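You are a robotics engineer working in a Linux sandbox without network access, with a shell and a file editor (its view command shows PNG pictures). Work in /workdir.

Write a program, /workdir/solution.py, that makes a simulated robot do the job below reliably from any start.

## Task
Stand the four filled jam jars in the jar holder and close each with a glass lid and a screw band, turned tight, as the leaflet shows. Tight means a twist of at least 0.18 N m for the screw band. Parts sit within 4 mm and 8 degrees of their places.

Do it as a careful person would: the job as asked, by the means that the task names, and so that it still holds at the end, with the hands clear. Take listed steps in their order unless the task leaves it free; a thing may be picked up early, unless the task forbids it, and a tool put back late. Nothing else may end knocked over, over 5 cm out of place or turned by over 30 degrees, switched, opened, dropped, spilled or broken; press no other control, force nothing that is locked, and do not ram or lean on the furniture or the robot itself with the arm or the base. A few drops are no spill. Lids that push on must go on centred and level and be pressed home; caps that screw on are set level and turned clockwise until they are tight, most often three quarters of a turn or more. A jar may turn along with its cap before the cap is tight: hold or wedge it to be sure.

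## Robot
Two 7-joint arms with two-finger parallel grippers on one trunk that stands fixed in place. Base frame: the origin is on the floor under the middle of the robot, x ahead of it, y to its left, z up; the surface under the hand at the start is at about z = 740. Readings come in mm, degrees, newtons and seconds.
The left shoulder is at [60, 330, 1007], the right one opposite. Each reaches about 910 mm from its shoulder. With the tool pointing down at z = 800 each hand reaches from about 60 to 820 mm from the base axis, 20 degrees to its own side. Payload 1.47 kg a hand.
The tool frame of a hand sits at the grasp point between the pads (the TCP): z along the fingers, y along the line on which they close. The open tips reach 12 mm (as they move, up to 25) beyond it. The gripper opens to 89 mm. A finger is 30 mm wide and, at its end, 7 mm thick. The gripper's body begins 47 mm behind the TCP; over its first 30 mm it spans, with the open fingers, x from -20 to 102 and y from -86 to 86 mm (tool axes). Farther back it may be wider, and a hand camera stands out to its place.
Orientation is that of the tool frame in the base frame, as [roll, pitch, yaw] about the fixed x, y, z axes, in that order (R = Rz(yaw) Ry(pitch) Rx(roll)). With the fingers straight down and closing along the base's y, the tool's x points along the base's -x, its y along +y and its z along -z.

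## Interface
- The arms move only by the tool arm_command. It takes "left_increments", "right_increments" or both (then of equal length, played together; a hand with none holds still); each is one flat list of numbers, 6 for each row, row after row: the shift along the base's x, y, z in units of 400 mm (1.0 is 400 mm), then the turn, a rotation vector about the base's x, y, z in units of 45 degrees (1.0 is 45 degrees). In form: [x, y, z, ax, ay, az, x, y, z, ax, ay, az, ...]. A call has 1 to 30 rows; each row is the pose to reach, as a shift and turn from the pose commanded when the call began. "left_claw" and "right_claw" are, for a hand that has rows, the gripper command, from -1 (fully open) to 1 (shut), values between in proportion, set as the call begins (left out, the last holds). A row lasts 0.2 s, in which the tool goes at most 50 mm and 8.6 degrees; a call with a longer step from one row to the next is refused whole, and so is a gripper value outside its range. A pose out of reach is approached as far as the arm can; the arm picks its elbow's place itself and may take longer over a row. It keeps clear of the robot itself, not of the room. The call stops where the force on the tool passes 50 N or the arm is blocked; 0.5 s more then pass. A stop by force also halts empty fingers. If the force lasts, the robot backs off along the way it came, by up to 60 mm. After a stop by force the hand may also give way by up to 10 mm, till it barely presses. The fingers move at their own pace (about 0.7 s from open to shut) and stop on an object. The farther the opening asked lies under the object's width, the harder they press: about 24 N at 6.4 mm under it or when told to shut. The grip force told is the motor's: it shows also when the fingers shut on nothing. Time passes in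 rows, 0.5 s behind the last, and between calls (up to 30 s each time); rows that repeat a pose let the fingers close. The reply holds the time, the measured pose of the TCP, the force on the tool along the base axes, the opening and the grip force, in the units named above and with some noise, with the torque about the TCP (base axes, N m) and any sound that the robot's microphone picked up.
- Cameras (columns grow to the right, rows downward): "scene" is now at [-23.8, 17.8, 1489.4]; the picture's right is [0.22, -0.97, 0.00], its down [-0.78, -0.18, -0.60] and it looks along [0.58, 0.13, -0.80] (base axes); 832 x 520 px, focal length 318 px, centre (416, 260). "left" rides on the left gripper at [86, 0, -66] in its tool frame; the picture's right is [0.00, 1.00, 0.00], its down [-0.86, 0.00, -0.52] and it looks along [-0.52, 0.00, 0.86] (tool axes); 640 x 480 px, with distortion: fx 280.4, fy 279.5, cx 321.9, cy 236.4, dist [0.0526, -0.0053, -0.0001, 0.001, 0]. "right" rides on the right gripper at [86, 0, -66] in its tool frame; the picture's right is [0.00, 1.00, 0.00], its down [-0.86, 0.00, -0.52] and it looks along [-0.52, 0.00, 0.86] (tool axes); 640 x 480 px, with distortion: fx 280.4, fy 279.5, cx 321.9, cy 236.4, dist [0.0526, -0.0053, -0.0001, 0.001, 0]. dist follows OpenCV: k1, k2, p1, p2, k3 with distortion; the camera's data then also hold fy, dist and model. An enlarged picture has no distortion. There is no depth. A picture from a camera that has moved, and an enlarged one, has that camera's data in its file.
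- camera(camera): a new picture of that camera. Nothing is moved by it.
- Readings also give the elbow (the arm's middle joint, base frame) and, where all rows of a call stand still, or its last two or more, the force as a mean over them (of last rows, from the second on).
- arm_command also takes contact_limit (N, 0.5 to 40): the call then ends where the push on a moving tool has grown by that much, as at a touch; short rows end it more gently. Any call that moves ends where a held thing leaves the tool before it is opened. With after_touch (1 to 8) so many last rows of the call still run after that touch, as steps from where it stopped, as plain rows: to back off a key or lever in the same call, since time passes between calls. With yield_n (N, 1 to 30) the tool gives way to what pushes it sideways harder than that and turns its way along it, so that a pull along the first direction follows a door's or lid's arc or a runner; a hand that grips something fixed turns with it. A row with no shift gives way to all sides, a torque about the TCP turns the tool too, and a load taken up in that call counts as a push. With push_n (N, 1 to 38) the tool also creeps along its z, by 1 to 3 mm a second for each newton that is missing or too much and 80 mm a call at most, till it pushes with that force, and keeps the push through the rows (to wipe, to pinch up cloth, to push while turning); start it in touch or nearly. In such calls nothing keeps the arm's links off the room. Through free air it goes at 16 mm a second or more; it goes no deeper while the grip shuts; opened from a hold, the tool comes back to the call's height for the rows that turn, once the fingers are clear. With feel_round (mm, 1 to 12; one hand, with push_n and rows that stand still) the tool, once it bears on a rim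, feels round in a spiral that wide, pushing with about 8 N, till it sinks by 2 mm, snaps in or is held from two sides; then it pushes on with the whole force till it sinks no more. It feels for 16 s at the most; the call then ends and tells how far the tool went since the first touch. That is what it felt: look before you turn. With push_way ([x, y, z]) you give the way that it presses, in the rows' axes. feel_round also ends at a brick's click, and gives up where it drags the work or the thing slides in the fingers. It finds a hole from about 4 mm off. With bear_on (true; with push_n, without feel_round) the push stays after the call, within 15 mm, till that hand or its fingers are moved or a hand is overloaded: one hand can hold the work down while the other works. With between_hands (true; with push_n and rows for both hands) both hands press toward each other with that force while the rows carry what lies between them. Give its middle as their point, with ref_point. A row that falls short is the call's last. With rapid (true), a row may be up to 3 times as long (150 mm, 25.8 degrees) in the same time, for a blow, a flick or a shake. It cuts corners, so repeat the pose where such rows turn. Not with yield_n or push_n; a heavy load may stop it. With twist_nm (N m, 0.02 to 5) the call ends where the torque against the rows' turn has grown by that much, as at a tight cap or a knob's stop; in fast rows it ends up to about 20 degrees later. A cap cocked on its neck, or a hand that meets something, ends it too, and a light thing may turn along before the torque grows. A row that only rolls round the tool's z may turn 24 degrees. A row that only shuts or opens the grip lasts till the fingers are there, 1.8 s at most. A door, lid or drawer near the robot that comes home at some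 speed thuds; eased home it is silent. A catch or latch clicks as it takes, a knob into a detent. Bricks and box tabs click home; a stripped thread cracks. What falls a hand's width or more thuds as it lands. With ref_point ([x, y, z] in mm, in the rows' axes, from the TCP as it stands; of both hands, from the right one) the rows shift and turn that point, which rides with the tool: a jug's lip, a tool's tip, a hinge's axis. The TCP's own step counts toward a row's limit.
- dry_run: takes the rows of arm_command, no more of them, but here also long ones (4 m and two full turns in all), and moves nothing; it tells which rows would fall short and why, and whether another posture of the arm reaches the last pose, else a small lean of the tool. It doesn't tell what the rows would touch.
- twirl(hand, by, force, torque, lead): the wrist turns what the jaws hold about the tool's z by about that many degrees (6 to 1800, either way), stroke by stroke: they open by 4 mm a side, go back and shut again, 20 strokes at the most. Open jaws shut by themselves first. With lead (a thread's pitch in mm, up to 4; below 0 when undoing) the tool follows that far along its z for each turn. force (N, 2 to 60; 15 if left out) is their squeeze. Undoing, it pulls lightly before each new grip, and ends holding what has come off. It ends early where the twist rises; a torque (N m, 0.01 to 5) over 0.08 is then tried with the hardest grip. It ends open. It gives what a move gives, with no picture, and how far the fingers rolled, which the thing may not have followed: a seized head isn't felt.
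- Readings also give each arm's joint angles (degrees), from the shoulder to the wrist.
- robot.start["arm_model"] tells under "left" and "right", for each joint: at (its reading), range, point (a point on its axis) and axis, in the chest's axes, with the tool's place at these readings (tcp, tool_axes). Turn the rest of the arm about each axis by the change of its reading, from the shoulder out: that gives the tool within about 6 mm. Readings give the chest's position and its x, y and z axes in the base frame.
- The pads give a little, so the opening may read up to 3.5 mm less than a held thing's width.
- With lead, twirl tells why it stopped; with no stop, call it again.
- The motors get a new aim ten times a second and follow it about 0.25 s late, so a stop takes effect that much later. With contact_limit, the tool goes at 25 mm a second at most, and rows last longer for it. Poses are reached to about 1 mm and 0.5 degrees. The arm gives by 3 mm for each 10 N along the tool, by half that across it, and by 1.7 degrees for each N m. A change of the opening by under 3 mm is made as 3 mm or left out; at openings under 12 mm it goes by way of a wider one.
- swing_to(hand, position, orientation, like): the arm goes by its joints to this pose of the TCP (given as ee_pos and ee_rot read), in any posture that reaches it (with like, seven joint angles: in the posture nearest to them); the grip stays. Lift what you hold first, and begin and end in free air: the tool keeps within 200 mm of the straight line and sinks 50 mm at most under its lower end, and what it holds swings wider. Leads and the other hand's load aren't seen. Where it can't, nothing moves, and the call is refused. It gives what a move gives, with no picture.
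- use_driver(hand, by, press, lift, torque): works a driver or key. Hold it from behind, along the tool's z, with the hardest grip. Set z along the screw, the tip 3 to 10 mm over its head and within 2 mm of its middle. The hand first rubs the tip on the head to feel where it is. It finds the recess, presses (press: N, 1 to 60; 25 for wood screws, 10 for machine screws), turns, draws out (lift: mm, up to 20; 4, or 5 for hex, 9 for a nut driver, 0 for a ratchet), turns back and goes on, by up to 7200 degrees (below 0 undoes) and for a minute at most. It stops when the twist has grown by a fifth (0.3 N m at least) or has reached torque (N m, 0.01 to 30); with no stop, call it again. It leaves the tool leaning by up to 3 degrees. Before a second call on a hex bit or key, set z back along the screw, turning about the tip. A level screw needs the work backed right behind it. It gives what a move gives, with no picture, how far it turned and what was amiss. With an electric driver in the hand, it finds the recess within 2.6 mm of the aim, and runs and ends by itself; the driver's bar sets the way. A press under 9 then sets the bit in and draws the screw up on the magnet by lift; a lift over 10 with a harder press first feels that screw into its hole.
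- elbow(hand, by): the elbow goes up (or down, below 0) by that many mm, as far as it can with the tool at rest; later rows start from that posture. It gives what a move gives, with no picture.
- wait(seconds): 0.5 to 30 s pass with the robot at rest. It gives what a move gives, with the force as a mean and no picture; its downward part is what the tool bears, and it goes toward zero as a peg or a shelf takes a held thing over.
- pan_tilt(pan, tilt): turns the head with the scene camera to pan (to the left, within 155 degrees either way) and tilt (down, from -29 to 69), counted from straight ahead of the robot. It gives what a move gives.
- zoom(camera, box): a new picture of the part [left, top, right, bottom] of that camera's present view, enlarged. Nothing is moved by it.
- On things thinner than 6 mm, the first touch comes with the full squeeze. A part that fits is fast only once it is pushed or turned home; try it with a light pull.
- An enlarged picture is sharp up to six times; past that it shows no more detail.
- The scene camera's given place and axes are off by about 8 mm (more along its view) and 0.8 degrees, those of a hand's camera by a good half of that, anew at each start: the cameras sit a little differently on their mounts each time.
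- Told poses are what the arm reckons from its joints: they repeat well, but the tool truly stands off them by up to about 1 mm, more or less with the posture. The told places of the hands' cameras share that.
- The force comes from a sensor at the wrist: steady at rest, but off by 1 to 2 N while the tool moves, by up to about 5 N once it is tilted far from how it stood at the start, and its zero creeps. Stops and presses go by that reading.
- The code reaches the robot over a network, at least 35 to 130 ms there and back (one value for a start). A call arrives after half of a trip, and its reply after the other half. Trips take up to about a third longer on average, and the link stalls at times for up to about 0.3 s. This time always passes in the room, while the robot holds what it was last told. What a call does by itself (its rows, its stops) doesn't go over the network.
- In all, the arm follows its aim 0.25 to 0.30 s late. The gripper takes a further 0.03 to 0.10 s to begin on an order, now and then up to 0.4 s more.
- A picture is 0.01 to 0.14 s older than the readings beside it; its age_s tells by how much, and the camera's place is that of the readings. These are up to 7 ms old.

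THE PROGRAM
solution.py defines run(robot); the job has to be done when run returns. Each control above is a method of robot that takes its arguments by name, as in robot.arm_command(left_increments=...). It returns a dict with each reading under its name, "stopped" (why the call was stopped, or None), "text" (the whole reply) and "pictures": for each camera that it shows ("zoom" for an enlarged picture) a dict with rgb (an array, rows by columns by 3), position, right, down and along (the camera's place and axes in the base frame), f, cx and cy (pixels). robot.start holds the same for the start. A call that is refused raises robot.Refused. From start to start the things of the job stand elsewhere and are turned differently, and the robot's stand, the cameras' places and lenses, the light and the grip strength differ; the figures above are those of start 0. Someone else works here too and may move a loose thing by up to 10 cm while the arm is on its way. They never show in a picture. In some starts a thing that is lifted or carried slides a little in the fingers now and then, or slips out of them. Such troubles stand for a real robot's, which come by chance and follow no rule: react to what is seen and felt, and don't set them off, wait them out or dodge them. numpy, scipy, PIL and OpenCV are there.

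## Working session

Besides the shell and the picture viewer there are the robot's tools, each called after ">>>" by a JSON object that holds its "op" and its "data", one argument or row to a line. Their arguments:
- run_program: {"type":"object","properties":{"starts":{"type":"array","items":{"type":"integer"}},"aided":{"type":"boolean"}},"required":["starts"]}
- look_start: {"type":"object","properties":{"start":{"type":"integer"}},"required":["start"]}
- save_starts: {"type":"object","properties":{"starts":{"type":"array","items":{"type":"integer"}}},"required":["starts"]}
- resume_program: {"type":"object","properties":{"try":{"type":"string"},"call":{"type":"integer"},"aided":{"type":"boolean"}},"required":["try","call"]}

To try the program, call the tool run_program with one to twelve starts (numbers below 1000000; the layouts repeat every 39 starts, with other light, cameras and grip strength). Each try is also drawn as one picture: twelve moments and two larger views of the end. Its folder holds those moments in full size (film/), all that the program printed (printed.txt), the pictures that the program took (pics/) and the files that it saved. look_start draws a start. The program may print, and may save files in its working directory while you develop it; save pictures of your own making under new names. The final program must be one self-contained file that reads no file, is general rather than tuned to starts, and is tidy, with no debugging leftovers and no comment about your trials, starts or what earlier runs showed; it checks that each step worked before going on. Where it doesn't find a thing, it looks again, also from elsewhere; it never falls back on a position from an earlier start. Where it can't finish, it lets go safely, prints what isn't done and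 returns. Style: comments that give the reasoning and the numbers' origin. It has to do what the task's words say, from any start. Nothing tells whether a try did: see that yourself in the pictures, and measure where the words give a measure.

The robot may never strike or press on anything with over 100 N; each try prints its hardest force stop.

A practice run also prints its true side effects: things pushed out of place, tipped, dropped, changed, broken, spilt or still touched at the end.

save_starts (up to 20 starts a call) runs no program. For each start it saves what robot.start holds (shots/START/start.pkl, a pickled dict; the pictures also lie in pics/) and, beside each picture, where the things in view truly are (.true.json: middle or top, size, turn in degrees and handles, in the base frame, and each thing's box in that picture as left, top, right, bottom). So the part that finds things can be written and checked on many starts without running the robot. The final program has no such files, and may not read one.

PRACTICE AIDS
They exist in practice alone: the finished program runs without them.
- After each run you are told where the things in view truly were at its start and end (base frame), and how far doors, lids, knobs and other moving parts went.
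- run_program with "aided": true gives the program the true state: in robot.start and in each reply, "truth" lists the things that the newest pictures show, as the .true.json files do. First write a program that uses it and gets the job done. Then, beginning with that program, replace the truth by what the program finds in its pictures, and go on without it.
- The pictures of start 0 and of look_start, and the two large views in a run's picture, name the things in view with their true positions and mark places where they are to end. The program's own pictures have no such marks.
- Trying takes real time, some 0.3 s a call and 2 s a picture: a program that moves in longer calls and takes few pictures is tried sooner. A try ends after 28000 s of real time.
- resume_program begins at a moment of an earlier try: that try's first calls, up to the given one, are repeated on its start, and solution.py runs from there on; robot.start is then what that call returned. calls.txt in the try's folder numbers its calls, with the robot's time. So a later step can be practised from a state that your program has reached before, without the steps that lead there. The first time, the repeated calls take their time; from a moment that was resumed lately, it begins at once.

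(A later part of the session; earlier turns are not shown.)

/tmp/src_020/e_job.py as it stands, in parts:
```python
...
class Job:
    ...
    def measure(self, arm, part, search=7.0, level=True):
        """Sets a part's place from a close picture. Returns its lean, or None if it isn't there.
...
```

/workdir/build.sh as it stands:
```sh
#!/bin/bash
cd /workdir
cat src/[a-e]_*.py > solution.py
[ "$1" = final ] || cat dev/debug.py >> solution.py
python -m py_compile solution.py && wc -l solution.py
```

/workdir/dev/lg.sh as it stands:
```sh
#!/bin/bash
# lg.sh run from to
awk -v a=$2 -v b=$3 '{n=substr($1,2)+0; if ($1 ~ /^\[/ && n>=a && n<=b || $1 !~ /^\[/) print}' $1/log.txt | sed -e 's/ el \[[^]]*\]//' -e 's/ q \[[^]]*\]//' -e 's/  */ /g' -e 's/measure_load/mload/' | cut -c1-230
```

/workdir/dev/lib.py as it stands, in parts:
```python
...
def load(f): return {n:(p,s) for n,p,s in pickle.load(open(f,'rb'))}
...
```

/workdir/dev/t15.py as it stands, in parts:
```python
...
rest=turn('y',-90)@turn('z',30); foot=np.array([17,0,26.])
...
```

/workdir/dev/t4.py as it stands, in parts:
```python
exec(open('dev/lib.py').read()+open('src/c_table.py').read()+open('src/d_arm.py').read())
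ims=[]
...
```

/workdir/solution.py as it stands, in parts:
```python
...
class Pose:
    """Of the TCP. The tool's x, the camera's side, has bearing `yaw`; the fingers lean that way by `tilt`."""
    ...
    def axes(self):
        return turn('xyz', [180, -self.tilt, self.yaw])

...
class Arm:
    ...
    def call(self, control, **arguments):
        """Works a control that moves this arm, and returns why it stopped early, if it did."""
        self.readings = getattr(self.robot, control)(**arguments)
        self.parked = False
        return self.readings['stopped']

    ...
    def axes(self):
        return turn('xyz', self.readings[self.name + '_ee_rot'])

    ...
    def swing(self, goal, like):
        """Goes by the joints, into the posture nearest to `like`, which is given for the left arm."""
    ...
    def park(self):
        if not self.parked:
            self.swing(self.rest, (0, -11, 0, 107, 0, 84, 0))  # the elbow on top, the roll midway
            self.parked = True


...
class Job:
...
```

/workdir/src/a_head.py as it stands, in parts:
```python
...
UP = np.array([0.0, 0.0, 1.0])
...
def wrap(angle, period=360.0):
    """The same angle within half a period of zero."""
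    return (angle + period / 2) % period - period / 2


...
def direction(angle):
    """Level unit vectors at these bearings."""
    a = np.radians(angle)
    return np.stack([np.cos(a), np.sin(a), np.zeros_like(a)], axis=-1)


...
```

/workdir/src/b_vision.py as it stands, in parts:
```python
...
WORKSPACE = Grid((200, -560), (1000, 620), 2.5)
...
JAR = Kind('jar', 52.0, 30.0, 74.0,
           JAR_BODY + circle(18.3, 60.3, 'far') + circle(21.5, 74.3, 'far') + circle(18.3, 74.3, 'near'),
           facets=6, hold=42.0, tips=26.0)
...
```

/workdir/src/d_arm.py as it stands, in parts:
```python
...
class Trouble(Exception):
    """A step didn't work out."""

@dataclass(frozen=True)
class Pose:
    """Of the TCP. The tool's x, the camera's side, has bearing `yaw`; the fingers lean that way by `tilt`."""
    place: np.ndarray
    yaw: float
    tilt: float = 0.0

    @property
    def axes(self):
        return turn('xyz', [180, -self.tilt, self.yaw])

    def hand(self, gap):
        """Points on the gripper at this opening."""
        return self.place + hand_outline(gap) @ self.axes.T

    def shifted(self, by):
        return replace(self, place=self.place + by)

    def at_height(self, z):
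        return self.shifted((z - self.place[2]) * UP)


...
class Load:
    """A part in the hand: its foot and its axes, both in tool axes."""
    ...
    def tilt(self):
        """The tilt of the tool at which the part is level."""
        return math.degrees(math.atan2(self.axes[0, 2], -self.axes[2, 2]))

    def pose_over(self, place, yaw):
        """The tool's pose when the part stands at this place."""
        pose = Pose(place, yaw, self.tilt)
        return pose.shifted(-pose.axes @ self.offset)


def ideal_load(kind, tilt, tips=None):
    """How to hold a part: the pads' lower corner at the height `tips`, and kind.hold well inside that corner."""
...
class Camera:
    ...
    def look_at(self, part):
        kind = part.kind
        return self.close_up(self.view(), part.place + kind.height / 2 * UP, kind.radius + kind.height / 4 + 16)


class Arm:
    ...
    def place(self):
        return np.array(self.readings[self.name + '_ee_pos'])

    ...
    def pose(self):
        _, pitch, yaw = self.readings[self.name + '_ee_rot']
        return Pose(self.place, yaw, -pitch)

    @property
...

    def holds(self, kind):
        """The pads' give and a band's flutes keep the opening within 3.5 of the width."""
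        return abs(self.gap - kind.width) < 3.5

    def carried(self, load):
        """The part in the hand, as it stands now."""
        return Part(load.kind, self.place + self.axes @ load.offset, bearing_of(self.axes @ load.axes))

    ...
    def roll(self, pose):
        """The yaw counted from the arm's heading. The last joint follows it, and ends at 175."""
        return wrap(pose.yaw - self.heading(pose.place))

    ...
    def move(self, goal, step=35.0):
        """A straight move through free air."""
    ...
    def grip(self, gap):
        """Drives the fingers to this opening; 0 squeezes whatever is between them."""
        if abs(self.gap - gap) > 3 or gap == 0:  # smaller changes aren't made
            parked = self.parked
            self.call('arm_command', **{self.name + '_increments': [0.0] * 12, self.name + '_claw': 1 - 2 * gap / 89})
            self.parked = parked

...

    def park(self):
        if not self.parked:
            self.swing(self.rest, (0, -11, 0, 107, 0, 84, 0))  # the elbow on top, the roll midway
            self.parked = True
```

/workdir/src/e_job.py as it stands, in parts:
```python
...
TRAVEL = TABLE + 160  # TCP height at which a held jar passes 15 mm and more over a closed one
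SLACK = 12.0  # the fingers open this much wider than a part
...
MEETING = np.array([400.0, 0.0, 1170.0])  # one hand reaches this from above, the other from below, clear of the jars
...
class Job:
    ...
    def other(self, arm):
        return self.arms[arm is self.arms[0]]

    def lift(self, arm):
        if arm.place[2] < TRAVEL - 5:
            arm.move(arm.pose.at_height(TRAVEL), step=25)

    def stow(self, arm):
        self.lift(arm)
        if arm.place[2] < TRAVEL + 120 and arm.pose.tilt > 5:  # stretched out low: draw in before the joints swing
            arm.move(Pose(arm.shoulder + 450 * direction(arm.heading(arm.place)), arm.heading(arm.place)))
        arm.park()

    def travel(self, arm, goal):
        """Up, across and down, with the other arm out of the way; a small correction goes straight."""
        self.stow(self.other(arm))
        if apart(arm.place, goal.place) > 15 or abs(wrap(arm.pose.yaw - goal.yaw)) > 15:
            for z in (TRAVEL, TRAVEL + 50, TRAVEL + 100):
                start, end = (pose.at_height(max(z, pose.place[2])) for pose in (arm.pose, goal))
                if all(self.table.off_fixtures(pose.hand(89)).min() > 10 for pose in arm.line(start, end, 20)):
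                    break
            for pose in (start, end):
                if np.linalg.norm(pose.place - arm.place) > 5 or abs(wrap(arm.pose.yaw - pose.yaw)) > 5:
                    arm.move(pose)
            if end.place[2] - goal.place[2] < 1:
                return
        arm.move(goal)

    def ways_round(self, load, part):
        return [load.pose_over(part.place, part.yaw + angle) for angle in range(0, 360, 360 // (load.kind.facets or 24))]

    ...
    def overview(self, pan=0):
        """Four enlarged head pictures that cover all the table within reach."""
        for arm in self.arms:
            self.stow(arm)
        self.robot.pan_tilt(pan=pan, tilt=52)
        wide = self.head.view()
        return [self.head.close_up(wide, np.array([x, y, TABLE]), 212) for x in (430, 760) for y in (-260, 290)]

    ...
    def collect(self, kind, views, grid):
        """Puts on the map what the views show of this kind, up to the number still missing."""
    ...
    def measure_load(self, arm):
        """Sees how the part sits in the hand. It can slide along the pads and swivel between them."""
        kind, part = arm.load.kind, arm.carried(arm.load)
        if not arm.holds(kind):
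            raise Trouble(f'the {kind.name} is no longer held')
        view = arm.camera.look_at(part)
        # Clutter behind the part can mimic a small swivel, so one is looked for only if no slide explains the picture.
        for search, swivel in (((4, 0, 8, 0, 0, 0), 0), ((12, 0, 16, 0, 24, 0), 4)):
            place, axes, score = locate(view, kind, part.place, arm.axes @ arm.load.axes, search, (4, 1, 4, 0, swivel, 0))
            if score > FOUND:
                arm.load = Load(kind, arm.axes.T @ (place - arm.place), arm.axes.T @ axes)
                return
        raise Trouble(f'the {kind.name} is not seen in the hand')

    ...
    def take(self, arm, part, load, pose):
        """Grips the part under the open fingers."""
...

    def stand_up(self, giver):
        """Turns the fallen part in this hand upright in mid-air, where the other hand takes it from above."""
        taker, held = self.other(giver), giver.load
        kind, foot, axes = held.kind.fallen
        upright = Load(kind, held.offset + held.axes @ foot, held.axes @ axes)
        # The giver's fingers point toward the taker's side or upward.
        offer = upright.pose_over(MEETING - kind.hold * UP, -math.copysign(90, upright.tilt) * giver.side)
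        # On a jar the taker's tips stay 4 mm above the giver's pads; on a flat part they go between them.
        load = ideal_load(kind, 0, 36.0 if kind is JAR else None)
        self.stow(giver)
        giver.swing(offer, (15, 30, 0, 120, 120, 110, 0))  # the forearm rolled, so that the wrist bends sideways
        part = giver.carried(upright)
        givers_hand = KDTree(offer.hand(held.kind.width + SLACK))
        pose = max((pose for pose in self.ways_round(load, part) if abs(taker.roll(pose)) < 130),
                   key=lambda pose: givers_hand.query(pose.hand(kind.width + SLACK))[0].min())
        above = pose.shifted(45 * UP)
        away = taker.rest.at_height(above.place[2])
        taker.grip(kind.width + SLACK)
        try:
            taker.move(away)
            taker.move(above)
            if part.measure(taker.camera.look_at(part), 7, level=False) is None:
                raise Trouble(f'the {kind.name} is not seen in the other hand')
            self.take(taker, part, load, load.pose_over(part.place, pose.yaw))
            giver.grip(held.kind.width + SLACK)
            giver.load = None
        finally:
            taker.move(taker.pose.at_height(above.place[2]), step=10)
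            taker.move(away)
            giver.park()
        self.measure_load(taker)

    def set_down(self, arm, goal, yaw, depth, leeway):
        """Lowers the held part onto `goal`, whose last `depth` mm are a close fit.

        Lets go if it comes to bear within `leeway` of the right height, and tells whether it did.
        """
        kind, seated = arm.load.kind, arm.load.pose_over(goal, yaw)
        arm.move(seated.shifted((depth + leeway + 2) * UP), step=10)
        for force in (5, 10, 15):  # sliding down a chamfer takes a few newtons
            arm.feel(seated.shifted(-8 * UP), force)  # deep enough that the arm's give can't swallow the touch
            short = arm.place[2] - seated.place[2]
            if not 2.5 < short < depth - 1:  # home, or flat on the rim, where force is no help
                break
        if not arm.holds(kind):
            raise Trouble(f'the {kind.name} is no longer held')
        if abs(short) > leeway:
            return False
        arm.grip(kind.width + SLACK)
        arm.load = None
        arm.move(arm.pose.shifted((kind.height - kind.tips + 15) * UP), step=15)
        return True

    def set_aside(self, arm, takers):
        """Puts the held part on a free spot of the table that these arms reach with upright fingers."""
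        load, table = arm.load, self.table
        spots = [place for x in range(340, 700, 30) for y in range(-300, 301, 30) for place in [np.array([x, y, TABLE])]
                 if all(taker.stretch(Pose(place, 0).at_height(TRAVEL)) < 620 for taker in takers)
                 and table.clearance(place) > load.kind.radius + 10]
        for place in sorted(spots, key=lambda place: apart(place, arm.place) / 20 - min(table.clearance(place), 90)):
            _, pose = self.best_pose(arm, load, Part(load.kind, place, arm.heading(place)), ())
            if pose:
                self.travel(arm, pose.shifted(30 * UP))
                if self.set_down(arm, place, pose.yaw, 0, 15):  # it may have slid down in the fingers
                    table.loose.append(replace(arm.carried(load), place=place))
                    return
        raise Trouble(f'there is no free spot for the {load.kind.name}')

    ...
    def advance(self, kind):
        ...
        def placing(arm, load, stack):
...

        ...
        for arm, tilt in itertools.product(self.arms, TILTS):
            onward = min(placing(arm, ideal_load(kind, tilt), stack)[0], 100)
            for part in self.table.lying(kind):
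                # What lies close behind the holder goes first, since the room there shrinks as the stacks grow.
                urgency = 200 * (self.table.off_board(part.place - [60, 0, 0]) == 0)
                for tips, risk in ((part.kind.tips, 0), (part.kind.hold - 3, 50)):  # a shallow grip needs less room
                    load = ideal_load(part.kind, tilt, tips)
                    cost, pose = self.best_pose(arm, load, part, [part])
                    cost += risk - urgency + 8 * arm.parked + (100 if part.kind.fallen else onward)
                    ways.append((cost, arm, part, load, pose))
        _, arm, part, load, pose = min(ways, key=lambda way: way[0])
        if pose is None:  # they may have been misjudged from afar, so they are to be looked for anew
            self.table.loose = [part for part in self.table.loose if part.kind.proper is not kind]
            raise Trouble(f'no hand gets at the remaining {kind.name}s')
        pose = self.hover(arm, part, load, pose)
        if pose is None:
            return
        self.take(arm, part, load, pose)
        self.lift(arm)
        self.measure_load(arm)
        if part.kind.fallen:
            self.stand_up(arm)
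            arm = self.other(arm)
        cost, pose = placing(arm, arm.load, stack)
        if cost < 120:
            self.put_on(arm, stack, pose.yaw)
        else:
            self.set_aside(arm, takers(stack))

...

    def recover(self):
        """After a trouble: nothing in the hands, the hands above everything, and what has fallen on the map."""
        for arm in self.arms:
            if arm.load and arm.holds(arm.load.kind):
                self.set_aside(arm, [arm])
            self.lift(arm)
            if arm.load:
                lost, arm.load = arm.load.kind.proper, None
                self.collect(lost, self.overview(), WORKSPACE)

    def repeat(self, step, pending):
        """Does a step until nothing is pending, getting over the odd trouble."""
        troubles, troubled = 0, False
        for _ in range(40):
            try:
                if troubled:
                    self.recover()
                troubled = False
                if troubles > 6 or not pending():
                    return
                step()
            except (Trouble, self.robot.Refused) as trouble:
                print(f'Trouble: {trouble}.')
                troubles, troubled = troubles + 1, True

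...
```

```bash
cd /workdir && grep -n -E "STAND_UP|TROUBLE|RECOVER" runs/030_start6/log.txt | head -20; n=$(grep -m1 STAND_UP runs/030_start6/log.txt | tr -d '[' | cut -d']' -f1); dev/lg.sh runs/030_start6 $((n-32)) $((n+30))
```

```text
135:[121] RECOVER
138:[122] TROUBLE in overview the right arm was stopped (right hand): the held thing left the tool; the commanded pose is now the measured one
139:[122] TROUBLE in recover the right arm was stopped (right hand): the held thing left the tool; the commanded pose is now the measured one
140:[122] RECOVER
156:[140] STAND_UP right
250:[231] STAND_UP right
252:[232] RECOVER
273:[248] STAND_UP right
275:[249] RECOVER
296:[265] STAND_UP right
298:[266] RECOVER
319:[282] STAND_UP right
321:[283] RECOVER
342:[299] STAND_UP right
344:[300] RECOVER
365:[316] STAND_UP right
367:[317] RECOVER
388:[333] STAND_UP right
390:[334] RECOVER
[108] arm_c r [289.3 255.2 846.9] [-180. -0.1 98.3] F [0.1, -0.4, 0.5] gap 64.1 t 395.8 
[110] FIT#44 measure<hover jar share 0.19 at [295.8 245.3 740.2] moved [10.1 -6.8 0.2] [ 0. 0. 14.4] 0.2s ('err', [-54.2, 19.3, 0.2], 'tilt', 0)
[110] SCAN right jar [289.0, 255.4, 740.0]
[111] arm_c r [289. 254.9 899. ] [-180. -0.1 98.3] F [0.3, -0.6, 0.4] gap 64.1 t 397.2 
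[112] arm_c r [286.5 247.7 970.8] [179.8 0.2 68.7] F [0.5, -0.3, 0.4] gap 64.1 t 398.7 
[113] FIT#45 recognise<collect jar share 0.73 at [350.7 227.4 740. ] moved [-0.8 4.5 0. ] [ 0. 0. -15.6] 2.7s ('err', [0.7, 1.4, 0.0], 'tilt', 0)
[113] FIT#46 recognise<collect jar* share 0.52 at [331.1 242.3 740. ] moved [-20.4 19.4 0. ] [ 0. 0. 131.6] 2.3s ('err', [-5.6, 1.3, -11.0], 'tilt', 0)
[113] HOVER right ('jar', [351.0, 227.0, 740.0], -16) ('pose', 44, 0.0)
[114] arm_c r [350.2 227.1 900.6] [-179.9 -0.1 44.3] F [0.2, -0.7, 0.9] gap 64.1 t 405.3 
[115] arm_c r [350.7 227.6 845.3] [180. 0. 44.4] F [0.1, -0.5, 0.2] gap 64.1 t 406.4 
[117] FIT#47 measure<hover jar share 0.76 at [349.8 226.4 739.7] moved [-0.5 -1.2 -0.3] [ 0. 0. -2.1] 0.3s ('err', [-0.2, 0.4, -0.3], 'tilt', 0)
[117] TAKE right ('jar', [350.0, 226.0, 740.0], -18) ('pose', 42, 0.0)
[118] arm_c r [349.4 226.2 842. ] [-179.9 -0.1 42.5] F [0.2, -0.3, 0.5] gap 64.1 t 407.6 
[119] arm_c r [350.4 226.5 788.5] [-180. -0.1 42.5] F [0.0, -0.3, 0.2] gap 64.1 t 411.1 lim 4 
[120] arm_c r [350.5 226.4 788.4] [180. 0. 42.3] F [0.2, -0.3, 0.2] gap 51.9 t 412.9 
[121] arm_c r [350.3 226.8 899.9] [179.8 0.1 42.3] F [0.1, -0.3, 0.3] gap 0.0 t 415.3 stopped in row 5 (right hand): the held thing left the tool; the commanded pose is now the measured one 
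[121] RECOVER
[121] OVERVIEW
[122] swing r [350.7 226.4 900.1] [179.8 0.1 42.3] F [0.3, -0.4, 0.7] gap 0.0 t 416.1 stopped (right hand): the held thing left the tool; the commanded pose is now the measured one 
[122] TROUBLE in overview the right arm was stopped (right hand): the held thing left the tool; the commanded pose is now the measured one
[122] TROUBLE in recover the right arm was stopped (right hand): the held thing left the tool; the commanded pose is now the measured one
[122] RECOVER
[122] OVERVIEW
[123] swing r [ 479.8 -350.8 1100.2] [-179.8 -0.1 0.1] F [0.0, -0.1, 0.5] gap 0.0 t 418.1 
[129] FIT#48 recognise<collect jar share 0.42 at [250.6 273.9 740. ] moved [-9.4 1.4 0. ] [ 0. 0. -1.4] 2.8s ('err', [-16.4, -2.1, 11.0], 'tilt', 90)
[129] FIT#49 recognise<collect jar* share 0.67 at [270.2 257.4 740. ] moved [ 10.2 -15.1 0. ] [ 0. 0. -81.1] 2.3s ('err', [0.2, 1.2, 0.0], 'tilt', 90)
[129] HOVER right ('jar', [270.0, 257.0, 740.0], -81) ('pose', 99, 0.0)
[130] arm_c r [ 479.9 -350.4 1100.1] [-179.9 0. 0.2] F [0.2, -0.3, 0.4] gap 71.9 t 426.6 
[131] arm_c r [269.7 257.3 899.8] [179.9 -0.1 98.6] F [0.0, -0.4, 0.4] gap 71.9 t 432.4 
[132] arm_c r [270.6 257.9 823.4] [179.9 0. 99.1] F [0.3, -0.4, 0.6] gap 72.5 t 433.6 
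[134] FIT#50 measure<hover jar* share 0.67 at [268.2 256.8 739.4] moved [ 0.3 -2.1 -0.6] [ 0. 0. -2.1] 0.2s ('err', [-1.1, 0.6, -0.6], 'tilt', 90)
[134] TAKE right ('jar', [268.0, 257.0, 740.0], -83) ('pose', 97, 0.0)
[135] arm_c r [269.2 256.4 818. ] [179.9 0. 96.8] F [0.1, -0.2, 0.7] gap 71.9 t 434.9 
[136] arm_c r [267.6 256.8 776.5] [179.9 0. 96.8] F [0.0, -0.2, 0.3] gap 71.9 t 437.7 lim 4 
[137] arm_c r [267.8 256.7 777. ] [-179.7 -0.1 96.8] F [0.1, -0.4, 0.4] gap 60.0 t 439.5 
[138] arm_c r [266.5 256.2 898.9] [179.9 0.1 96.8] F [0.1, -0.5, -2.4] gap 60.0 t 441.1 
[140] FIT#51 mload<advance jar* share 0.72 at [266. 256.5 861.6] moved [-0.5 -0.5 -0.3] [0. 0. 0.] 0.2s ('err', [-1.4, 0.4, -0.4], 'tilt', 90)
[140] STAND_UP right
[141] swing r [ 479.9 -350.5 1100.9] [-180. 0.2 0.1] F [0.1, -0.4, -2.0] gap 60.0 t 443.4 
[142] swing r [ 400.2 -11.5 1144.3] [137.5 -89.8 132.4] F [0.2, -0.5, -2.3] gap 59.7 t 446.5 
[143] arm_c l [ 480. 349.8 1230.4] [179.8 0.2 0. ] F [0.3, -0.2, -0.4] gap 63.5 t 448.0 
[144] arm_c l [ 399.7 -0.8 1231.8] [-179.8 -0.1 59.8] F [0.3, -0.6, 0.0] gap 63.5 t 451.1 
[146] FIT#52 measure<stand_up jar share 0.80 at [ 401.4 -0.8 1126.7] moved [ 1.3 1.1 -1. ] [-0.2 -0.5 -0.5] 0.3s ('err', [0.3, 0.5, -0.3], 'tilt', 0)
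[146] TAKE left ('jar', [401.0, -0.0, 1127.0], -61) ('pose', 60, 0.0)
[147] arm_c l [ 401.2 -0.3 1237.9] [-179.8 -0.1 59.7] F [-0.1, -0.2, 0.0] gap 63.5 t 452.4 
[148] arm_c l [ 402.3 0.1 1185.7] [179.7 0.1 60.2] F [-0.2, -0.3, 0.2] gap 63.5 t 455.9 lim 4 
[149] arm_c l [ 400.9 -0.1 1185.9] [179.7 0.1 60. ] F [-0.8, -0.1, 0.3] gap 52.5 t 457.7 
[150] arm_c r [ 400.4 -11.7 1144.4] [142.3 -89.8 127.7] F [-0.1, -0.3, 0.0] gap 71.9 t 458.9 
[151] arm_c l [ 401.4 -0.4 1230.8] [-179.7 0. 60.1] F [0.0, -0.2, -2.5] gap 51.9 t 460.6 
[152] arm_c l [ 479.8 350.4 1231.3] [-180. 0.2 0. ] F [0.1, -0.2, -2.6] gap 51.9 t 463.6 
[153] swing r [ 479.8 -350.1 1100.5] [-179.8 0. -0.1] F [0.1, -0.3, 0.3] gap 71.9 t 466.7 
[155] FIT#53 mload<stand_up jar share 0.73 at [ 479.9 349.1 1171.8] moved [-0.3 1.3 -0.3] [0. 0. 0.] 0.2s ('err', [0.0, 0.1, -0.2], 'tilt', 0)
[155] PUT_ON left [525.0, -11.0, 754.0] 
[156] arm_c l [524.3 -66.2 900. ] [179.7 -0.3 89.9] F [0.0, -0.1, -2.3] gap 51.9 t 472.1 
[158] FIT#54 measure<put_on socket share 0.79 at [525. -10.7 753.9] moved [-0.1 0.3 -0.1] [ 0. 0. -0.1] 0.1s 
[159] arm_c l [523. -10.5 899.9] [-179.7 0.2 89.7] F [-0.3, -0.3, -2.7] gap 51.9 t 473.5 
[160] arm_c l [523.6 -11. 846.3] [179.9 -0.1 90.1] F [0.2, 0.1, -2.5] gap 51.9 t 474.7 
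[162] FIT#55 mload<put_on jar share 0.71 at [524. -11.7 787. ] moved [ 1.2 -1. 0.2] [0. 0. 0.] 0.2s ('err', [0.9, -0.8, 0.0], 'tilt', 0)
[162] SET_DOWN left [525.0, -10.7, 754.0] 
[163] arm_c l [524.9 -10.9 838.7] [179.9 -0.1 90. ] F [0.1, -0.3, -1.8] gap 51.9 t 475.9 
[164] arm_c l [524.5 -9.7 813.2] [179.9 -0.1 90.1] F [-0.5, -0.5, -2.0] gap 51.9 t 479.2 lim 5 stopped in row 13 (left hand): the force on the tool changed by as much as was asked; the commanded pose now l 
[165] arm_c l [524.5 -9.6 813.2] [179.9 -0.1 90.1] F [-0.4, -0.3, 0.3] gap 63.5 t 480.4 
[166] arm_c l [524.6 -9.5 876.1] [179.9 -0.1 90.1] F [0.1, -0.3, 0.1] gap 63.5 t 482.1 
[168] FIT#56 measure<put_on jar share 0.78 at [525.3 -10.1 754.2] moved [0.6 0.3 0.2] [-0.2 -0.2 -0.1] 0.2s ('err', [1.1, -0.0, 0.2], 'tilt', 0)
[168] HOVER left ('lid', [416.0, 17.0, 740.0], 0) ('pose', 210, 0.0)
[169] arm_c l [524.8 -9.5 875.9] [179.9 -0.1 89.6] F [0.0, -0.4, 0.2] gap 55.7 t 485.4 
[170] arm_c l [524.5 -9.2 899.6] [-179.9 0.1 90.1] F [-0.1, -0.3, 0.3] gap 55.7 t 487.1 
```

```bash
cd /workdir && grep -n -E "STAND_UP|TROUBLE|RECOVER" runs/029_start14/log.txt | head -8; n=$(grep -m1 "fell short" runs/029_start14/log.txt | tr -d '[' | cut -d']' -f1); dev/lg.sh runs/029_start14 $((n-22)) $((n+8))
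```

```text
90:[77] TROUBLE in set_down the left arm fell short
91:[77] TROUBLE in put_on the left arm fell short
92:[77] RECOVER
157:[142] TROUBLE in put_on the jar does not go home
158:[142] RECOVER
222:[206] TROUBLE in put_on the jar does not go home
223:[206] RECOVER
287:[270] TROUBLE in put_on the jar does not go home
[55] arm_c l [ 479.9 350. 1099.8] [179.8 0. 0.1] F [0.0, 0.1, 0.5] gap 64.3 t 426.2 
[56] arm_c r [615.4 80. 900.5] [179.9 -7.7 90.2] F [-0.5, -0.3, -0.7] gap 63.7 t 427.2 
[57] arm_c r [ 422.4 -63.5 1005.9] [179.9 -0.1 36.4] F [0.1, 0.4, 0.0] gap 63.7 t 429.5 
[58] swing r [ 480.4 -348.4 1099.7] [-180. 0. 0.1] F [0.0, 0.1, -0.4] gap 63.7 t 431.5 
[59] arm_c l [479.7 290.6 900.4] [-180. 0. 6.2] F [-0.1, 0.2, 0.4] gap 64.3 t 433.6 
[60] arm_c l [480. 290.8 846.3] [-180. 0. 5.7] F [0.1, -0.1, 0.4] gap 64.3 t 434.7 
[62] FIT#34 measure<hover jar share 0.74 at [479.5 290.3 739.8] moved [-0.3 -0.3 -0.2] [ 0. 0. -0.] 0.3s ('err', [0.5, -0.7, -0.2], 'tilt', 0)
[62] TAKE left ('jar', [479.0, 290.0, 740.0], 6) ('pose', 6, 0.0)
[63] arm_c l [478.6 290.6 841.2] [180. 0. 6.2] F [-0.1, 0.2, 0.4] gap 64.3 t 435.9 
[64] arm_c l [480. 289.8 788.6] [180. 0. 6.2] F [-0.1, 0.0, 0.5] gap 64.3 t 439.3 lim 4 
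[65] arm_c l [480.4 290. 788.9] [-180. -0.1 5.8] F [-0.1, 0.0, 0.4] gap 51.8 t 440.6 
[66] arm_c l [479.6 290.3 899.6] [-180. 0. 5.7] F [0.1, 0.3, -2.3] gap 51.8 t 442.2 
[68] FIT#35 mload<advance jar share 0.71 at [478.7 289.8 850.5] moved [ 0. -0.4 -0.2] [0. 0. 0.] 0.1s ('err', [0.7, -0.2, -0.5], 'tilt', 0)
[68] PUT_ON left [617.0, -11.0, 754.0] 
[69] arm_c l [571.2 16.1 899.6] [-179.9 0.1 -29.9] F [0.2, 0.4, -1.8] gap 51.8 t 445.1 
[71] FIT#36 measure<put_on socket share 0.63 at [616.8 -11.4 754. ] moved [-0.3 -0.2 0. ] [ 0. 0. -0.5] 0.1s 
[72] arm_c l [617.5 -11.8 900.3] [-179.9 -0.2 -30.5] F [-0.1, 0.3, -2.2] gap 51.8 t 446.5 
[73] arm_c l [617.8 -11.3 836.8] [179.7 -0.1 -30.5] F [0.1, 0.0, -1.8] gap 51.8 t 447.5 
[75] FIT#37 mload<put_on jar share 0.72 at [616.8 -11.2 787.2] moved [-0.1 0.2 -0.5] [0. 0. 0.] 0.1s ('err', [0.8, -0.0, -0.8], 'tilt', 0)
[75] SET_DOWN left [616.8, -11.4, 754.0] 
[76] arm_c l [620.4 -12.2 835.7] [179.9 -0.3 -30.5] F [-2.1, 2.7, 8.0] gap 51.8 t 448.6 
[77] arm_c l [620.3 -11.1 835. ] [179.9 -0.6 -30.8] F [0.0, 3.9, 14.7] gap 51.8 t 449.5 
[77] TROUBLE in set_down the left arm fell short
[77] TROUBLE in put_on the left arm fell short
[77] RECOVER
[77] SET_ASIDE left 
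[78] arm_c l [615. -11.6 885.2] [-179.8 0.6 -31. ] F [0.3, -0.1, -2.1] gap 51.8 t 450.6 
[79] arm_c l [620.6 -11. 899. ] [-179.8 -0.7 -30.5] F [-0.2, 0.0, -2.2] gap 51.8 t 452.2 
[80] arm_c l [ 431.1 -151.2 900.4] [179.8 0. -52.4] F [-0.1, 0.2, -2.1] gap 51.8 t 455.0 
[81] arm_c l [ 430.7 -150.6 819.6] [-179.9 0.2 -52.4] F [-0.1, 0.2, -2.2] gap 51.8 t 457.0 
[81] SET_DOWN left [430.0, -150.0, 740.0] 
[82] arm_c l [ 430.4 -150.5 807.2] [179.8 -0.1 -52.4] F [-0.2, 0.3, -2.2] gap 51.8 t 458.0 
[83] arm_c l [ 430.9 -150.5 788.8] [-179.8 -0.4 -52.4] F [-0.1, 0.0, -1.9] gap 51.8 t 460.7 lim 5 stopped in row 11 (left hand): the force on the tool changed by as much as was asked; the commanded pose now l 
[84] arm_c l [ 430.9 -150.5 788.8] [-179.8 -0.4 -52.4] F [-0.2, 0.0, 0.6] gap 63.7 t 461.9 
[85] arm_c l [ 430.1 -150.2 851.5] [-179.9 -0.4 -52.4] F [0.0, 0.1, 0.2] gap 63.7 t 463.5 
```

```bash
cd /workdir && dev/lg.sh runs/030_start6 218 236; cat > dev/x3.py <<'E'

def _work(self):
    L,R=self.arms
    for A in (L,R):
        L.park(); R.park()
        like=(15,30,0,120,120,110,0)
        for name,seq in (('via90',[-90,-180]),('via120',[-120,-180]),('via90,135',[-90,-135,-180])):
            A.park()
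            try:
                for t in seq:
                    A.swing(Pose(np.array([400.,0,1150]),90*A.side,t),like)
                print(A.name,name,'ok',A.readings[A.name+'_joint angles'],A.readings[A.name+'_elbow'])
            except (Trouble,self.robot.Refused) as e: print(A.name,name,t,e)
            try: A.park()
            except (Trouble,self.robot.Refused) as e:
                print('park',e); A.swing(Pose(np.array([400.,0,1150]),90*A.side,-90),like); A.park()
Job.work=_work
E
./build.sh; cat dev/x3.py >> solution.py
```

```text
[218] arm_c r [616.8 -11.3 876.6] [180. 0.1 -15. ] F [0.0, -0.4, 0.0] gap 55.7 t 542.6 
[220] FIT#70 measure<put_on lid share 0.78 at [617.6 -10.5 822.2] moved [ 0.9 -0.3 0.2] [0.1 0.2 0. ] 0.2s ('err', [-0.4, 0.5, -0.1], 'tilt', 0)
[220] HOVER right ('lid', [560.0, -167.0, 740.0], 0) ('pose', 30, 0.0)
[221] arm_c r [616.7 -10.9 900.3] [180. 0. -15.] F [-0.1, -0.7, 0.4] gap 55.7 t 544.8 
[222] arm_c r [ 559.5 -167.8 900.3] [180. -0.3 29.8] F [0.0, -0.5, 0.3] gap 55.7 t 547.0 
[223] arm_c r [ 560.7 -165.9 788.7] [-179.8 0.1 29.8] F [0.0, 0.0, 0.3] gap 56.0 t 548.4 
[225] FIT#71 recognise<hover lid share 0.70 at [ 556.6 -166. 740. ] moved [-3.3 0.8 0. ] [0. 0. 0.] 0.1s ('err', [-1.4, -0.0, -0.2], 'tilt', 180)
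[225] FIT#72 recognise<hover lid* share 0.87 at [ 557.2 -165.6 740. ] moved [-2.7 1.3 0. ] [0. 0. 0.] 0.1s ('err', [-0.8, 0.4, -0.2], 'tilt', 180)
[225] FIT#73 measure<hover lid* share 0.88 at [ 557.8 -165.4 740.7] moved [-2.1 1.5 0.7] [0. 0. 0.] 0.1s ('err', [-0.2, 0.6, 0.5], 'tilt', 180)
[225] TAKE right ('lid', [558.0, -165.0, 740.0], 0) ('pose', 30, 0.0)
[226] arm_c r [ 557.8 -166.2 784.8] [179.7 0.3 30.3] F [0.1, -0.3, 0.2] gap 55.7 t 549.8 
[227] arm_c r [ 557.4 -165.7 765.7] [-179.8 0.1 29.8] F [0.2, -0.4, 0.2] gap 55.7 t 551.5 lim 4 
[228] arm_c r [ 557.2 -165.7 765.8] [-179.8 0.1 29.7] F [-0.1, -0.4, 0.3] gap 44.4 t 553.2 
[229] arm_c r [ 557. -165.1 899.6] [-180. -0.3 29.7] F [0.2, -0.4, 0.0] gap 44.4 t 555.1 
[231] FIT#74 mload<advance lid* share 0.81 at [ 557.3 -164.3 873.8] moved [-0.1 0.6 0. ] [0. 0. 0.] 0.2s ('err', [-0.7, 0.7, -0.4], 'tilt', 180)
[231] STAND_UP right
[232] swing r [ 480.2 -349. 1100.1] [180. -0.1 0. ] F [0.0, -0.2, -0.2] gap 44.4 t 557.6 
[232] RECOVER
[232] SET_ASIDE right 
[233] arm_c r [ 369.5 -301.6 899.5] [179.8 0.2 5.6] F [0.2, -0.3, -0.3] gap 44.4 t 560.6 
[234] arm_c r [ 369.4 -300.7 796.3] [-179.7 0. 5.6] F [-0.3, -0.1, -0.1] gap 44.4 t 561.9 
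[234] SET_DOWN right [370.0, -300.0, 740.0] 
[235] arm_c r [ 369.4 -300.5 782.5] [179.8 0.1 5.6] F [0.2, -0.1, -0.5] gap 44.4 t 562.9 
[236] arm_c r [ 370.3 -300.5 765.6] [180. -0.2 5.4] F [-0.2, -0.6, 1.4] gap 44.4 t 565.3 lim 5 stopped in row 9 (right hand): the force on the tool changed by as much as was asked; the commanded pose now l 
1266 solution.py
```

>>> {"op": "run_program", "data": {
  "starts": [0],
  "aided": true
}}

```text
start 0: the program ran to its end; ended at 36 s after 16 calls; force stops 0; side effects: none; picture: runs/031_start0/film.png
truly, at the start (base frame, mm): filled jam jar middle [395.0, 267.0, 777.0], turned -42.0 degrees; glass jar lid middle [501.0, -114.0, 748.0], turned -170.0 degrees; filled jam jar middle [494.0, 257.0, 777.0], turned -145.0 degrees; glass jar lid middle [327.0, 113.0, 748.0], turned 173.0 degrees; filled jam jar middle [675.0, 262.0, 777.0], turned 166.0 degrees; glass jar lid middle [440.0, -3.0, 748.0], turned -156.0 degrees; filled jam jar middle [584.0, 418.0, 777.0], turned 105.0 degrees; glass jar lid middle [699.0, 67.0, 748.0], turned -67.0 degrees; screw band middle [406.0, 119.0, 750.0], turned 128.0 degrees; screw band middle [586.0, -144.0, 750.0], turned -36.0 degrees; screw band middle [706.0, -205.0, 750.0], turned 105.0 degrees; screw band middle [697.0, -79.0, 750.0], turned 139.0 degrees; sound rhubarb stick middle [537.0, -292.0, 757.0], turned 3.0 degrees; blemished rhubarb stick middle [537.0, -346.0, 757.0], turned -2.0 degrees; sound rhubarb stick middle [663.0, -292.0, 757.0], turned 0.0 degrees; sound rhubarb stick middle [537.0, -400.0, 757.0], turned 4.0 degrees
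truly, at the end (base frame, mm): filled jam jar middle [395.0, 267.0, 777.0], turned -42.0 degrees; glass jar lid middle [501.0, -114.0, 748.0], turned -170.0 degrees; filled jam jar middle [494.0, 257.0, 777.0], turned -145.0 degrees; glass jar lid middle [327.0, 113.0, 748.0], turned 173.0 degrees; filled jam jar middle [675.0, 262.0, 777.0], turned 166.0 degrees; glass jar lid middle [440.0, -3.0, 748.0], turned -156.0 degrees; filled jam jar middle [584.0, 418.0, 777.0], turned 105.0 degrees; glass jar lid middle [699.0, 67.0, 748.0], turned -67.0 degrees; screw band middle [406.0, 119.0, 750.0], turned 128.0 degrees; screw band middle [586.0, -144.0, 750.0], turned -36.0 degrees; screw band middle [706.0, -205.0, 750.0], turned 105.0 degrees; screw band middle [697.0, -79.0, 750.0], turned 139.0 degrees; blemished rhubarb stick middle [537.0, -346.0, 757.0], turned -2.0 degrees; sound rhubarb stick middle [537.0, -400.0, 757.0], turned 4.0 degrees; sound rhubarb stick middle [537.0, -292.0, 757.0], turned 3.0 degrees; sound rhubarb stick middle [537.0, -454.0, 757.0], turned -3.0 degrees
left via90 -180 it found no way there; nothing moved
left via120 -120 it found no way there; nothing moved
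left via90,135 -135 it found no way there; nothing moved
right via90 -180 it found no way there; nothing moved
right via120 -120 it found no way there; nothing moved
right via90,135 -135 it found no way there; nothing moved
Not done: only 0 of 4 jars in place, 0 of 4 lids in place, 0 of 4 bands in place, 0 of 4 bands tight.
```

```bash
cd /workdir && python - <<'E'
import pickle
d=pickle.load(open('shots/0/start.pkl','rb'))
print(d['arm_model']['left']['range'])
E
cat dev/t12.py; cat > dev/x3.py <<'E'

def _work(self):
    L,R=self.arms
    A=L
    L.park(); R.park()
    like=(15,30,0,120,120,110,0)
    A.swing(Pose(np.array([400.,0,1150]),90*A.side,-90),like)
    print(A.readings['left_joint angles'])
    for P in ([400,0,1150],[400,0,1250],[300,0,1250],[450,100,1250]):
        rows=[np.r_[(np.array(P)-A.place)*k/9/400,-10*k/45,0,0] for k in range(1,10)]
        print(P,self.robot.dry_run(left_increments=np.ravel(rows).tolist())['text'][:600])
    rows=[np.r_[0,0,0,-7.5*k/45,0,0] for k in range(1,13)]
    print(A.call('arm_command',left_increments=np.ravel(rows).tolist()),A.readings['left_joint angles'],A.axes[:,2],A.place)
Job.work=_work
E
./build.sh; cat dev/x3.py >> solution.py
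```

```text
[[-175.0, 175.0], [-116.0, 118.0], [-175.0, 175.0], [-3.0, 181.0], [-175.0, 175.0], [-95.0, 178.0], [-175.0, 175.0]]
exec(open('dev/fk.py').read().split("if __name__")[0])
print(M['range'])
R=np.array(M['range'],float)
def ik7(p,A,q0):
    def r(q):
        P,_,t,T=fk(q); return np.r_[t-p,100*(T.T-A).ravel(),0.01*(q-q0)*[1,1,8,1,1,1,1]]
    f=least_squares(r,np.clip(q0,R[:,0]+1,R[:,1]-1),bounds=(R[:,0],R[:,1])); return f.x,np.abs(f.fun[:12]).max()
for p in ((480,0,1020),(480,60,1020),(520,100,1020),(480,60,1080)):
  for yaw,tilt in ((90,-90),(90,-180),(-90,-180),(0,-180),(180,-180)):
    A=turn('xyz',[180,-tilt,yaw]); out=[]
    for q0 in ([-3,-11,0,107,0,84,-3],[-3,0,0,80,90,90,0],[-3,0,0,80,-90,90,0],[-3,0,0,80,170,90,0],[-3,0,0,80,-170,90,0],[-3,0,0,80,0,-80,0]):
        q,e=ik7(np.array(p,float),A,np.array(q0,float))
        if e<.5 and not any(np.abs(q-o).max()<15 for o in out): out.append(q)
    print(p,yaw,tilt,[(q.round().astype(int).tolist(),fk(q)[0][3].round().astype(int).tolist()) for q in out][:4])
1266 solution.py
```

>>> {"op": "run_program", "data": {
  "starts": [0],
  "aided": true
}}

```text
start 0: the program ran to its end; ended at 14 s after 8 calls; force stops 0; side effects: none; picture: runs/032_start0/film.png
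truly, at the start (base frame, mm): filled jam jar middle [395.0, 267.0, 777.0], turned -42.0 degrees; glass jar lid middle [501.0, -114.0, 748.0], turned -170.0 degrees; filled jam jar middle [494.0, 257.0, 777.0], turned -145.0 degrees; glass jar lid middle [327.0, 113.0, 748.0], turned 173.0 degrees; filled jam jar middle [675.0, 262.0, 777.0], turned 166.0 degrees; glass jar lid middle [440.0, -3.0, 748.0], turned -156.0 degrees; filled jam jar middle [584.0, 418.0, 777.0], turned 105.0 degrees; glass jar lid middle [699.0, 67.0, 748.0], turned -67.0 degrees; screw band middle [406.0, 119.0, 750.0], turned 128.0 degrees; screw band middle [586.0, -144.0, 750.0], turned -36.0 degrees; screw band middle [706.0, -205.0, 750.0], turned 105.0 degrees; screw band middle [697.0, -79.0, 750.0], turned 139.0 degrees; sound rhubarb stick middle [537.0, -292.0, 757.0], turned 3.0 degrees; blemished rhubarb stick middle [537.0, -346.0, 757.0], turned -2.0 degrees; sound rhubarb stick middle [663.0, -292.0, 757.0], turned 0.0 degrees; sound rhubarb stick middle [537.0, -400.0, 757.0], turned 4.0 degrees
truly, at the end (base frame, mm): filled jam jar middle [395.0, 267.0, 777.0], turned -42.0 degrees; glass jar lid middle [501.0, -114.0, 748.0], turned -170.0 degrees; filled jam jar middle [494.0, 257.0, 777.0], turned -145.0 degrees; glass jar lid middle [327.0, 113.0, 748.0], turned 173.0 degrees; filled jam jar middle [675.0, 262.0, 777.0], turned 166.0 degrees; glass jar lid middle [440.0, -3.0, 748.0], turned -156.0 degrees; filled jam jar middle [584.0, 418.0, 777.0], turned 105.0 degrees; glass jar lid middle [699.0, 67.0, 748.0], turned -67.0 degrees; screw band middle [406.0, 119.0, 750.0], turned 128.0 degrees; screw band middle [586.0, -144.0, 750.0], turned -36.0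 degrees; screw band middle [706.0, -205.0, 750.0], turned 105.0 degrees; screw band middle [697.0, -79.0, 750.0], turned 139.0 degrees; blemished rhubarb stick middle [537.0, -346.0, 757.0], turned -2.0 degrees; sound rhubarb stick middle [537.0, -400.0, 757.0], turned 4.0 degrees; sound rhubarb stick middle [537.0, -292.0, 757.0], turned 3.0 degrees; sound rhubarb stick middle [537.0, -454.0, 757.0], turned -3.0 degrees
[57.3, -23.6, -34.3, 139.6, 92.0, 61.7, 56.8]
[400, 0, 1150] every row is in reach
[400, 0, 1250] every row is in reach
[300, 0, 1250] every row is in reach
[450, 100, 1250] every row is in reach
None [38.3, 38.0, 4.7, 124.6, 170.6, 162.1, 38.9] [0. 0. 1.] [ 400.7   -0.2 1149.8]
Not done: only 0 of 4 jars in place, 0 of 4 lids in place, 0 of 4 bands in place, 0 of 4 bands tight.
```

```bash
cd /workdir && python - <<'E'
p='src/d_arm.py'; s=open(p).read()
s=s.replace('''@dataclass(frozen=True)
class Pose:''','''def tilt_from(forward, down):
    """Of fingers that point this way. They get to point upward only by leaning backward, hence -200 to 160."""
    return wrap(math.degrees(math.atan2(forward, down)) + 20) - 20


@dataclass(frozen=True)
class Pose:''')
s=s.replace("return math.degrees(math.atan2(self.axes[0, 2], -self.axes[2, 2]))","return tilt_from(self.axes[0, 2], -self.axes[2, 2])")
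s=s.replace('''        _, pitch, yaw = self.readings[self.name + '_ee_rot']
        return Pose(self.place, yaw, -pitch)
''','''        _, across, along = self.axes.T
        yaw = math.degrees(math.atan2(across[0], -across[1]))
        return Pose(self.place, yaw, tilt_from(along @ direction(yaw), -along[2]))
''')
s=s.replace('''    def holds(self, kind):''','''    @property
    def empty(self):
        """Whether squeezing fingers have nothing between them."""
        return self.gap < 10

    def holds(self, kind):''')
s=s.replace('''    def park(self):''','''    def sideways(self, tilt):
        """Fingers level and pointing toward the other arm; the camera is on top if the tilt is positive."""
        tilt = math.copysign(90, tilt)
        return Pose(np.array([400.0, 120.0 * self.side, 1130.0]), -tilt * self.side, tilt)

    def park(self):''')
open(p,'w').write(s)

p='src/e_job.py'; s=open(p).read()
old=s[s.index("    def stow(self, arm):"):s.index("    def travel(")]
new='''    def stow(self, arm):
        self.lift(arm)
        pose, heading = arm.pose, arm.heading(arm.place)
        if abs(pose.tilt) > 70:  # after a handover: back off from the other hand
            arm.move(pose.shifted(-60 * pose.axes[:, 2]), step=15)
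            arm.move(arm.sideways(pose.tilt))
        elif pose.place[2] < TRAVEL + 120 and pose.tilt > 20:  # stretched out low: draw in before the joints swing
            arm.move(Pose(arm.shoulder + 450 * direction(heading), heading))
        arm.park()

'''
s=s.replace(old,new)
old=s[s.index("    def stand_up(self, giver):"):s.index("    def set_down(")]
new='''    def stand_up(self, giver):
        """Turns the fallen part in this hand upright in mid-air, where the other hand takes it from above."""
        taker, held = self.other(giver), giver.load
        kind, foot, axes = held.kind.fallen
        upright = Load(kind, held.offset + held.axes @ foot, held.axes @ axes)
        sideways = giver.sideways(upright.tilt)
        self.stow(giver)
        giver.swing(sideways, (15, 30, 0, 120, 120, 110, 0))  # the forearm rolled, so that the wrist bends sideways
        giver.move(upright.pose_over(MEETING - kind.hold * UP, sideways.yaw))
        # On a jar the taker's tips stay 4 mm above the giver's pads; on a flat part they go between them.
        part, load = giver.carried(upright), ideal_load(kind, 0, 36.0 if kind is JAR else None)
        givers_hand = KDTree(giver.pose.hand(held.kind.width + SLACK))
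        pose = max((pose for pose in self.ways_round(load, part) if abs(taker.roll(pose)) < 130),
                   key=lambda pose: givers_hand.query(pose.hand(kind.width + SLACK))[0].min())
        above = pose.shifted(45 * UP)
        way_in = [taker.rest.at_height(above.place[2]), above]
        taker.grip(kind.width + SLACK)
        try:
            for station in way_in:
                taker.move(station)
            if part.measure(taker.camera.look_at(part), 7, level=False) is None:
                raise Trouble(f'the {kind.name} is not seen in the other hand')
            self.take(taker, part, load, load.pose_over(part.place, pose.yaw))
        except Trouble:
            for station in reversed(way_in):
                taker.move(station)
            raise
        giver.grip(held.kind.width + SLACK)
        giver.load = None
        self.stow(giver)
        self.measure_load(taker)

'''
s=s.replace(old,new)
s=s.replace('''        if not arm.holds(kind):
            raise Trouble(f'the {kind.name} is no longer held')
        if abs(short) > leeway:''','''        if arm.empty:
            raise Trouble(f'the {kind.name} is no longer held')
        if abs(short) > leeway:''')
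s=s.replace('''                self.travel(arm, pose.shifted(30 * UP))
                if self.set_down(arm, place, pose.yaw, 0, 15):''','''                self.travel(arm, pose.shifted(40 * UP))
                if self.set_down(arm, place, pose.yaw, 0, 30):''')
s=s.replace('''        if part.kind.fallen:
            self.stand_up(arm)
            arm = self.other(arm)
        cost, pose = placing(arm, arm.load, stack)
        if cost < 120:''','''        if part.kind.fallen and load.tilt < 20:  # a hand that leans more would be in the other one's way
            self.stand_up(arm)
            arm = self.other(arm)
        cost, pose = placing(arm, arm.load, stack)
        if cost < 120 and not arm.load.kind.fallen:''')
old=s[s.index("    def recover(self):"):s.index("    def repeat(")]
new='''    def recover(self):
        """After a trouble: nothing in the hands, the hands above everything, and what has fallen on the map."""
        for arm in self.arms:
            if arm.load and not arm.empty:
                self.stow(arm)
                self.set_aside(arm, [arm])
            elif arm.load:
                lost, arm.load = arm.load.kind.proper, None
                arm.grip(lost.width + SLACK)
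                self.collect(lost, self.overview(), WORKSPACE)
            self.lift(arm)

'''
s=s.replace(old,new)
s=s.replace("cost += risk - urgency + 8 * arm.parked + (100 if part.kind.fallen else onward)","cost += risk - urgency + 8 * arm.parked + (100 if part.kind.fallen else onward)")
open(p,'w').write(s)
E
./build.sh
```

```text
1288 solution.py
```

>>> {"op": "resume_program", "data": {
  "try": "runs/021_start6",
  "call": 185,
  "aided": true
}}

```text
start 6: the program ran to its end; ended at 943 s after 452 calls; force stops 0; side effects: none; picture: runs/033_start6/film.png
truly, at the start (base frame, mm): filled jam jar middle [725.0, 110.0, 777.0], turned -133.0 degrees; glass jar lid middle [415.0, 16.0, 748.0], turned 23.0 degrees; filled jam jar middle [479.0, 243.0, 777.0], turned -89.0 degrees; glass jar lid middle [596.0, -134.0, 748.0], turned -173.0 degrees; filled jam jar middle [590.0, 228.0, 777.0], turned 178.0 degrees; glass jar lid middle [354.0, -77.0, 748.0], turned -167.0 degrees; filled jam jar middle [288.0, 255.0, 777.0], turned -22.0 degrees; glass jar lid middle [730.0, -51.0, 748.0], turned 169.0 degrees; screw band middle [436.0, -114.0, 750.0], turned -15.0 degrees; screw band middle [777.0, -314.0, 750.0], turned 151.0 degrees; screw band middle [505.0, -229.0, 750.0], turned -89.0 degrees; screw band middle [618.0, -244.0, 750.0], turned -86.0 degrees; sound rhubarb stick middle [537.0, -342.0, 757.0], turned 3.0 degrees; blemished rhubarb stick middle [537.0, -396.0, 757.0], turned -2.0 degrees; sound rhubarb stick middle [537.0, -450.0, 757.0], turned 4.0 degrees; sound rhubarb stick middle [663.0, -342.0, 757.0], turned 0.0 degrees
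truly, at the end (base frame, mm): filled jam jar middle [616.0, -11.0, 791.0], turned -151.0 degrees; glass jar lid middle [615.0, -10.0, 830.0], turned 23.0 degrees; filled jam jar middle [524.0, -11.0, 791.0], turned -150.0 degrees; glass jar lid middle [524.0, -10.0, 830.0], turned 52.0 degrees; filled jam jar middle [616.0, 81.0, 791.0], turned 148.0 degrees; glass jar lid middle [524.0, 81.0, 830.0], turned -110.0 degrees; filled jam jar middle [524.0, 81.0, 791.0], turned -31.0 degrees; glass jar lid middle [616.0, 82.0, 830.0], turned -174.0 degrees; screw band middle [524.0, 81.0, 827.0], turned 117.0 degrees; screw band middle [524.0, -11.0, 827.0], turned 85.0 degrees; screw band middle [616.0, 81.0, 827.0], turned 137.0 degrees; screw band middle [616.0, -11.0, 827.0], turned -133.0 degrees; sound rhubarb stick middle [537.0, -342.0, 757.0], turned 3.0 degrees; blemished rhubarb stick middle [537.0, -396.0, 757.0], turned -2.0 degrees; sound rhubarb stick middle [537.0, -450.0, 757.0], turned 4.0 degrees; sound rhubarb stick middle [537.0, -504.0, 757.0], turned -3.0 degrees
Trouble: the fingers met something beside a lid.
Trouble: the fingers met something beside a lid.
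Trouble: the fingers met something beside a lid.
All four jars are closed tight.
```

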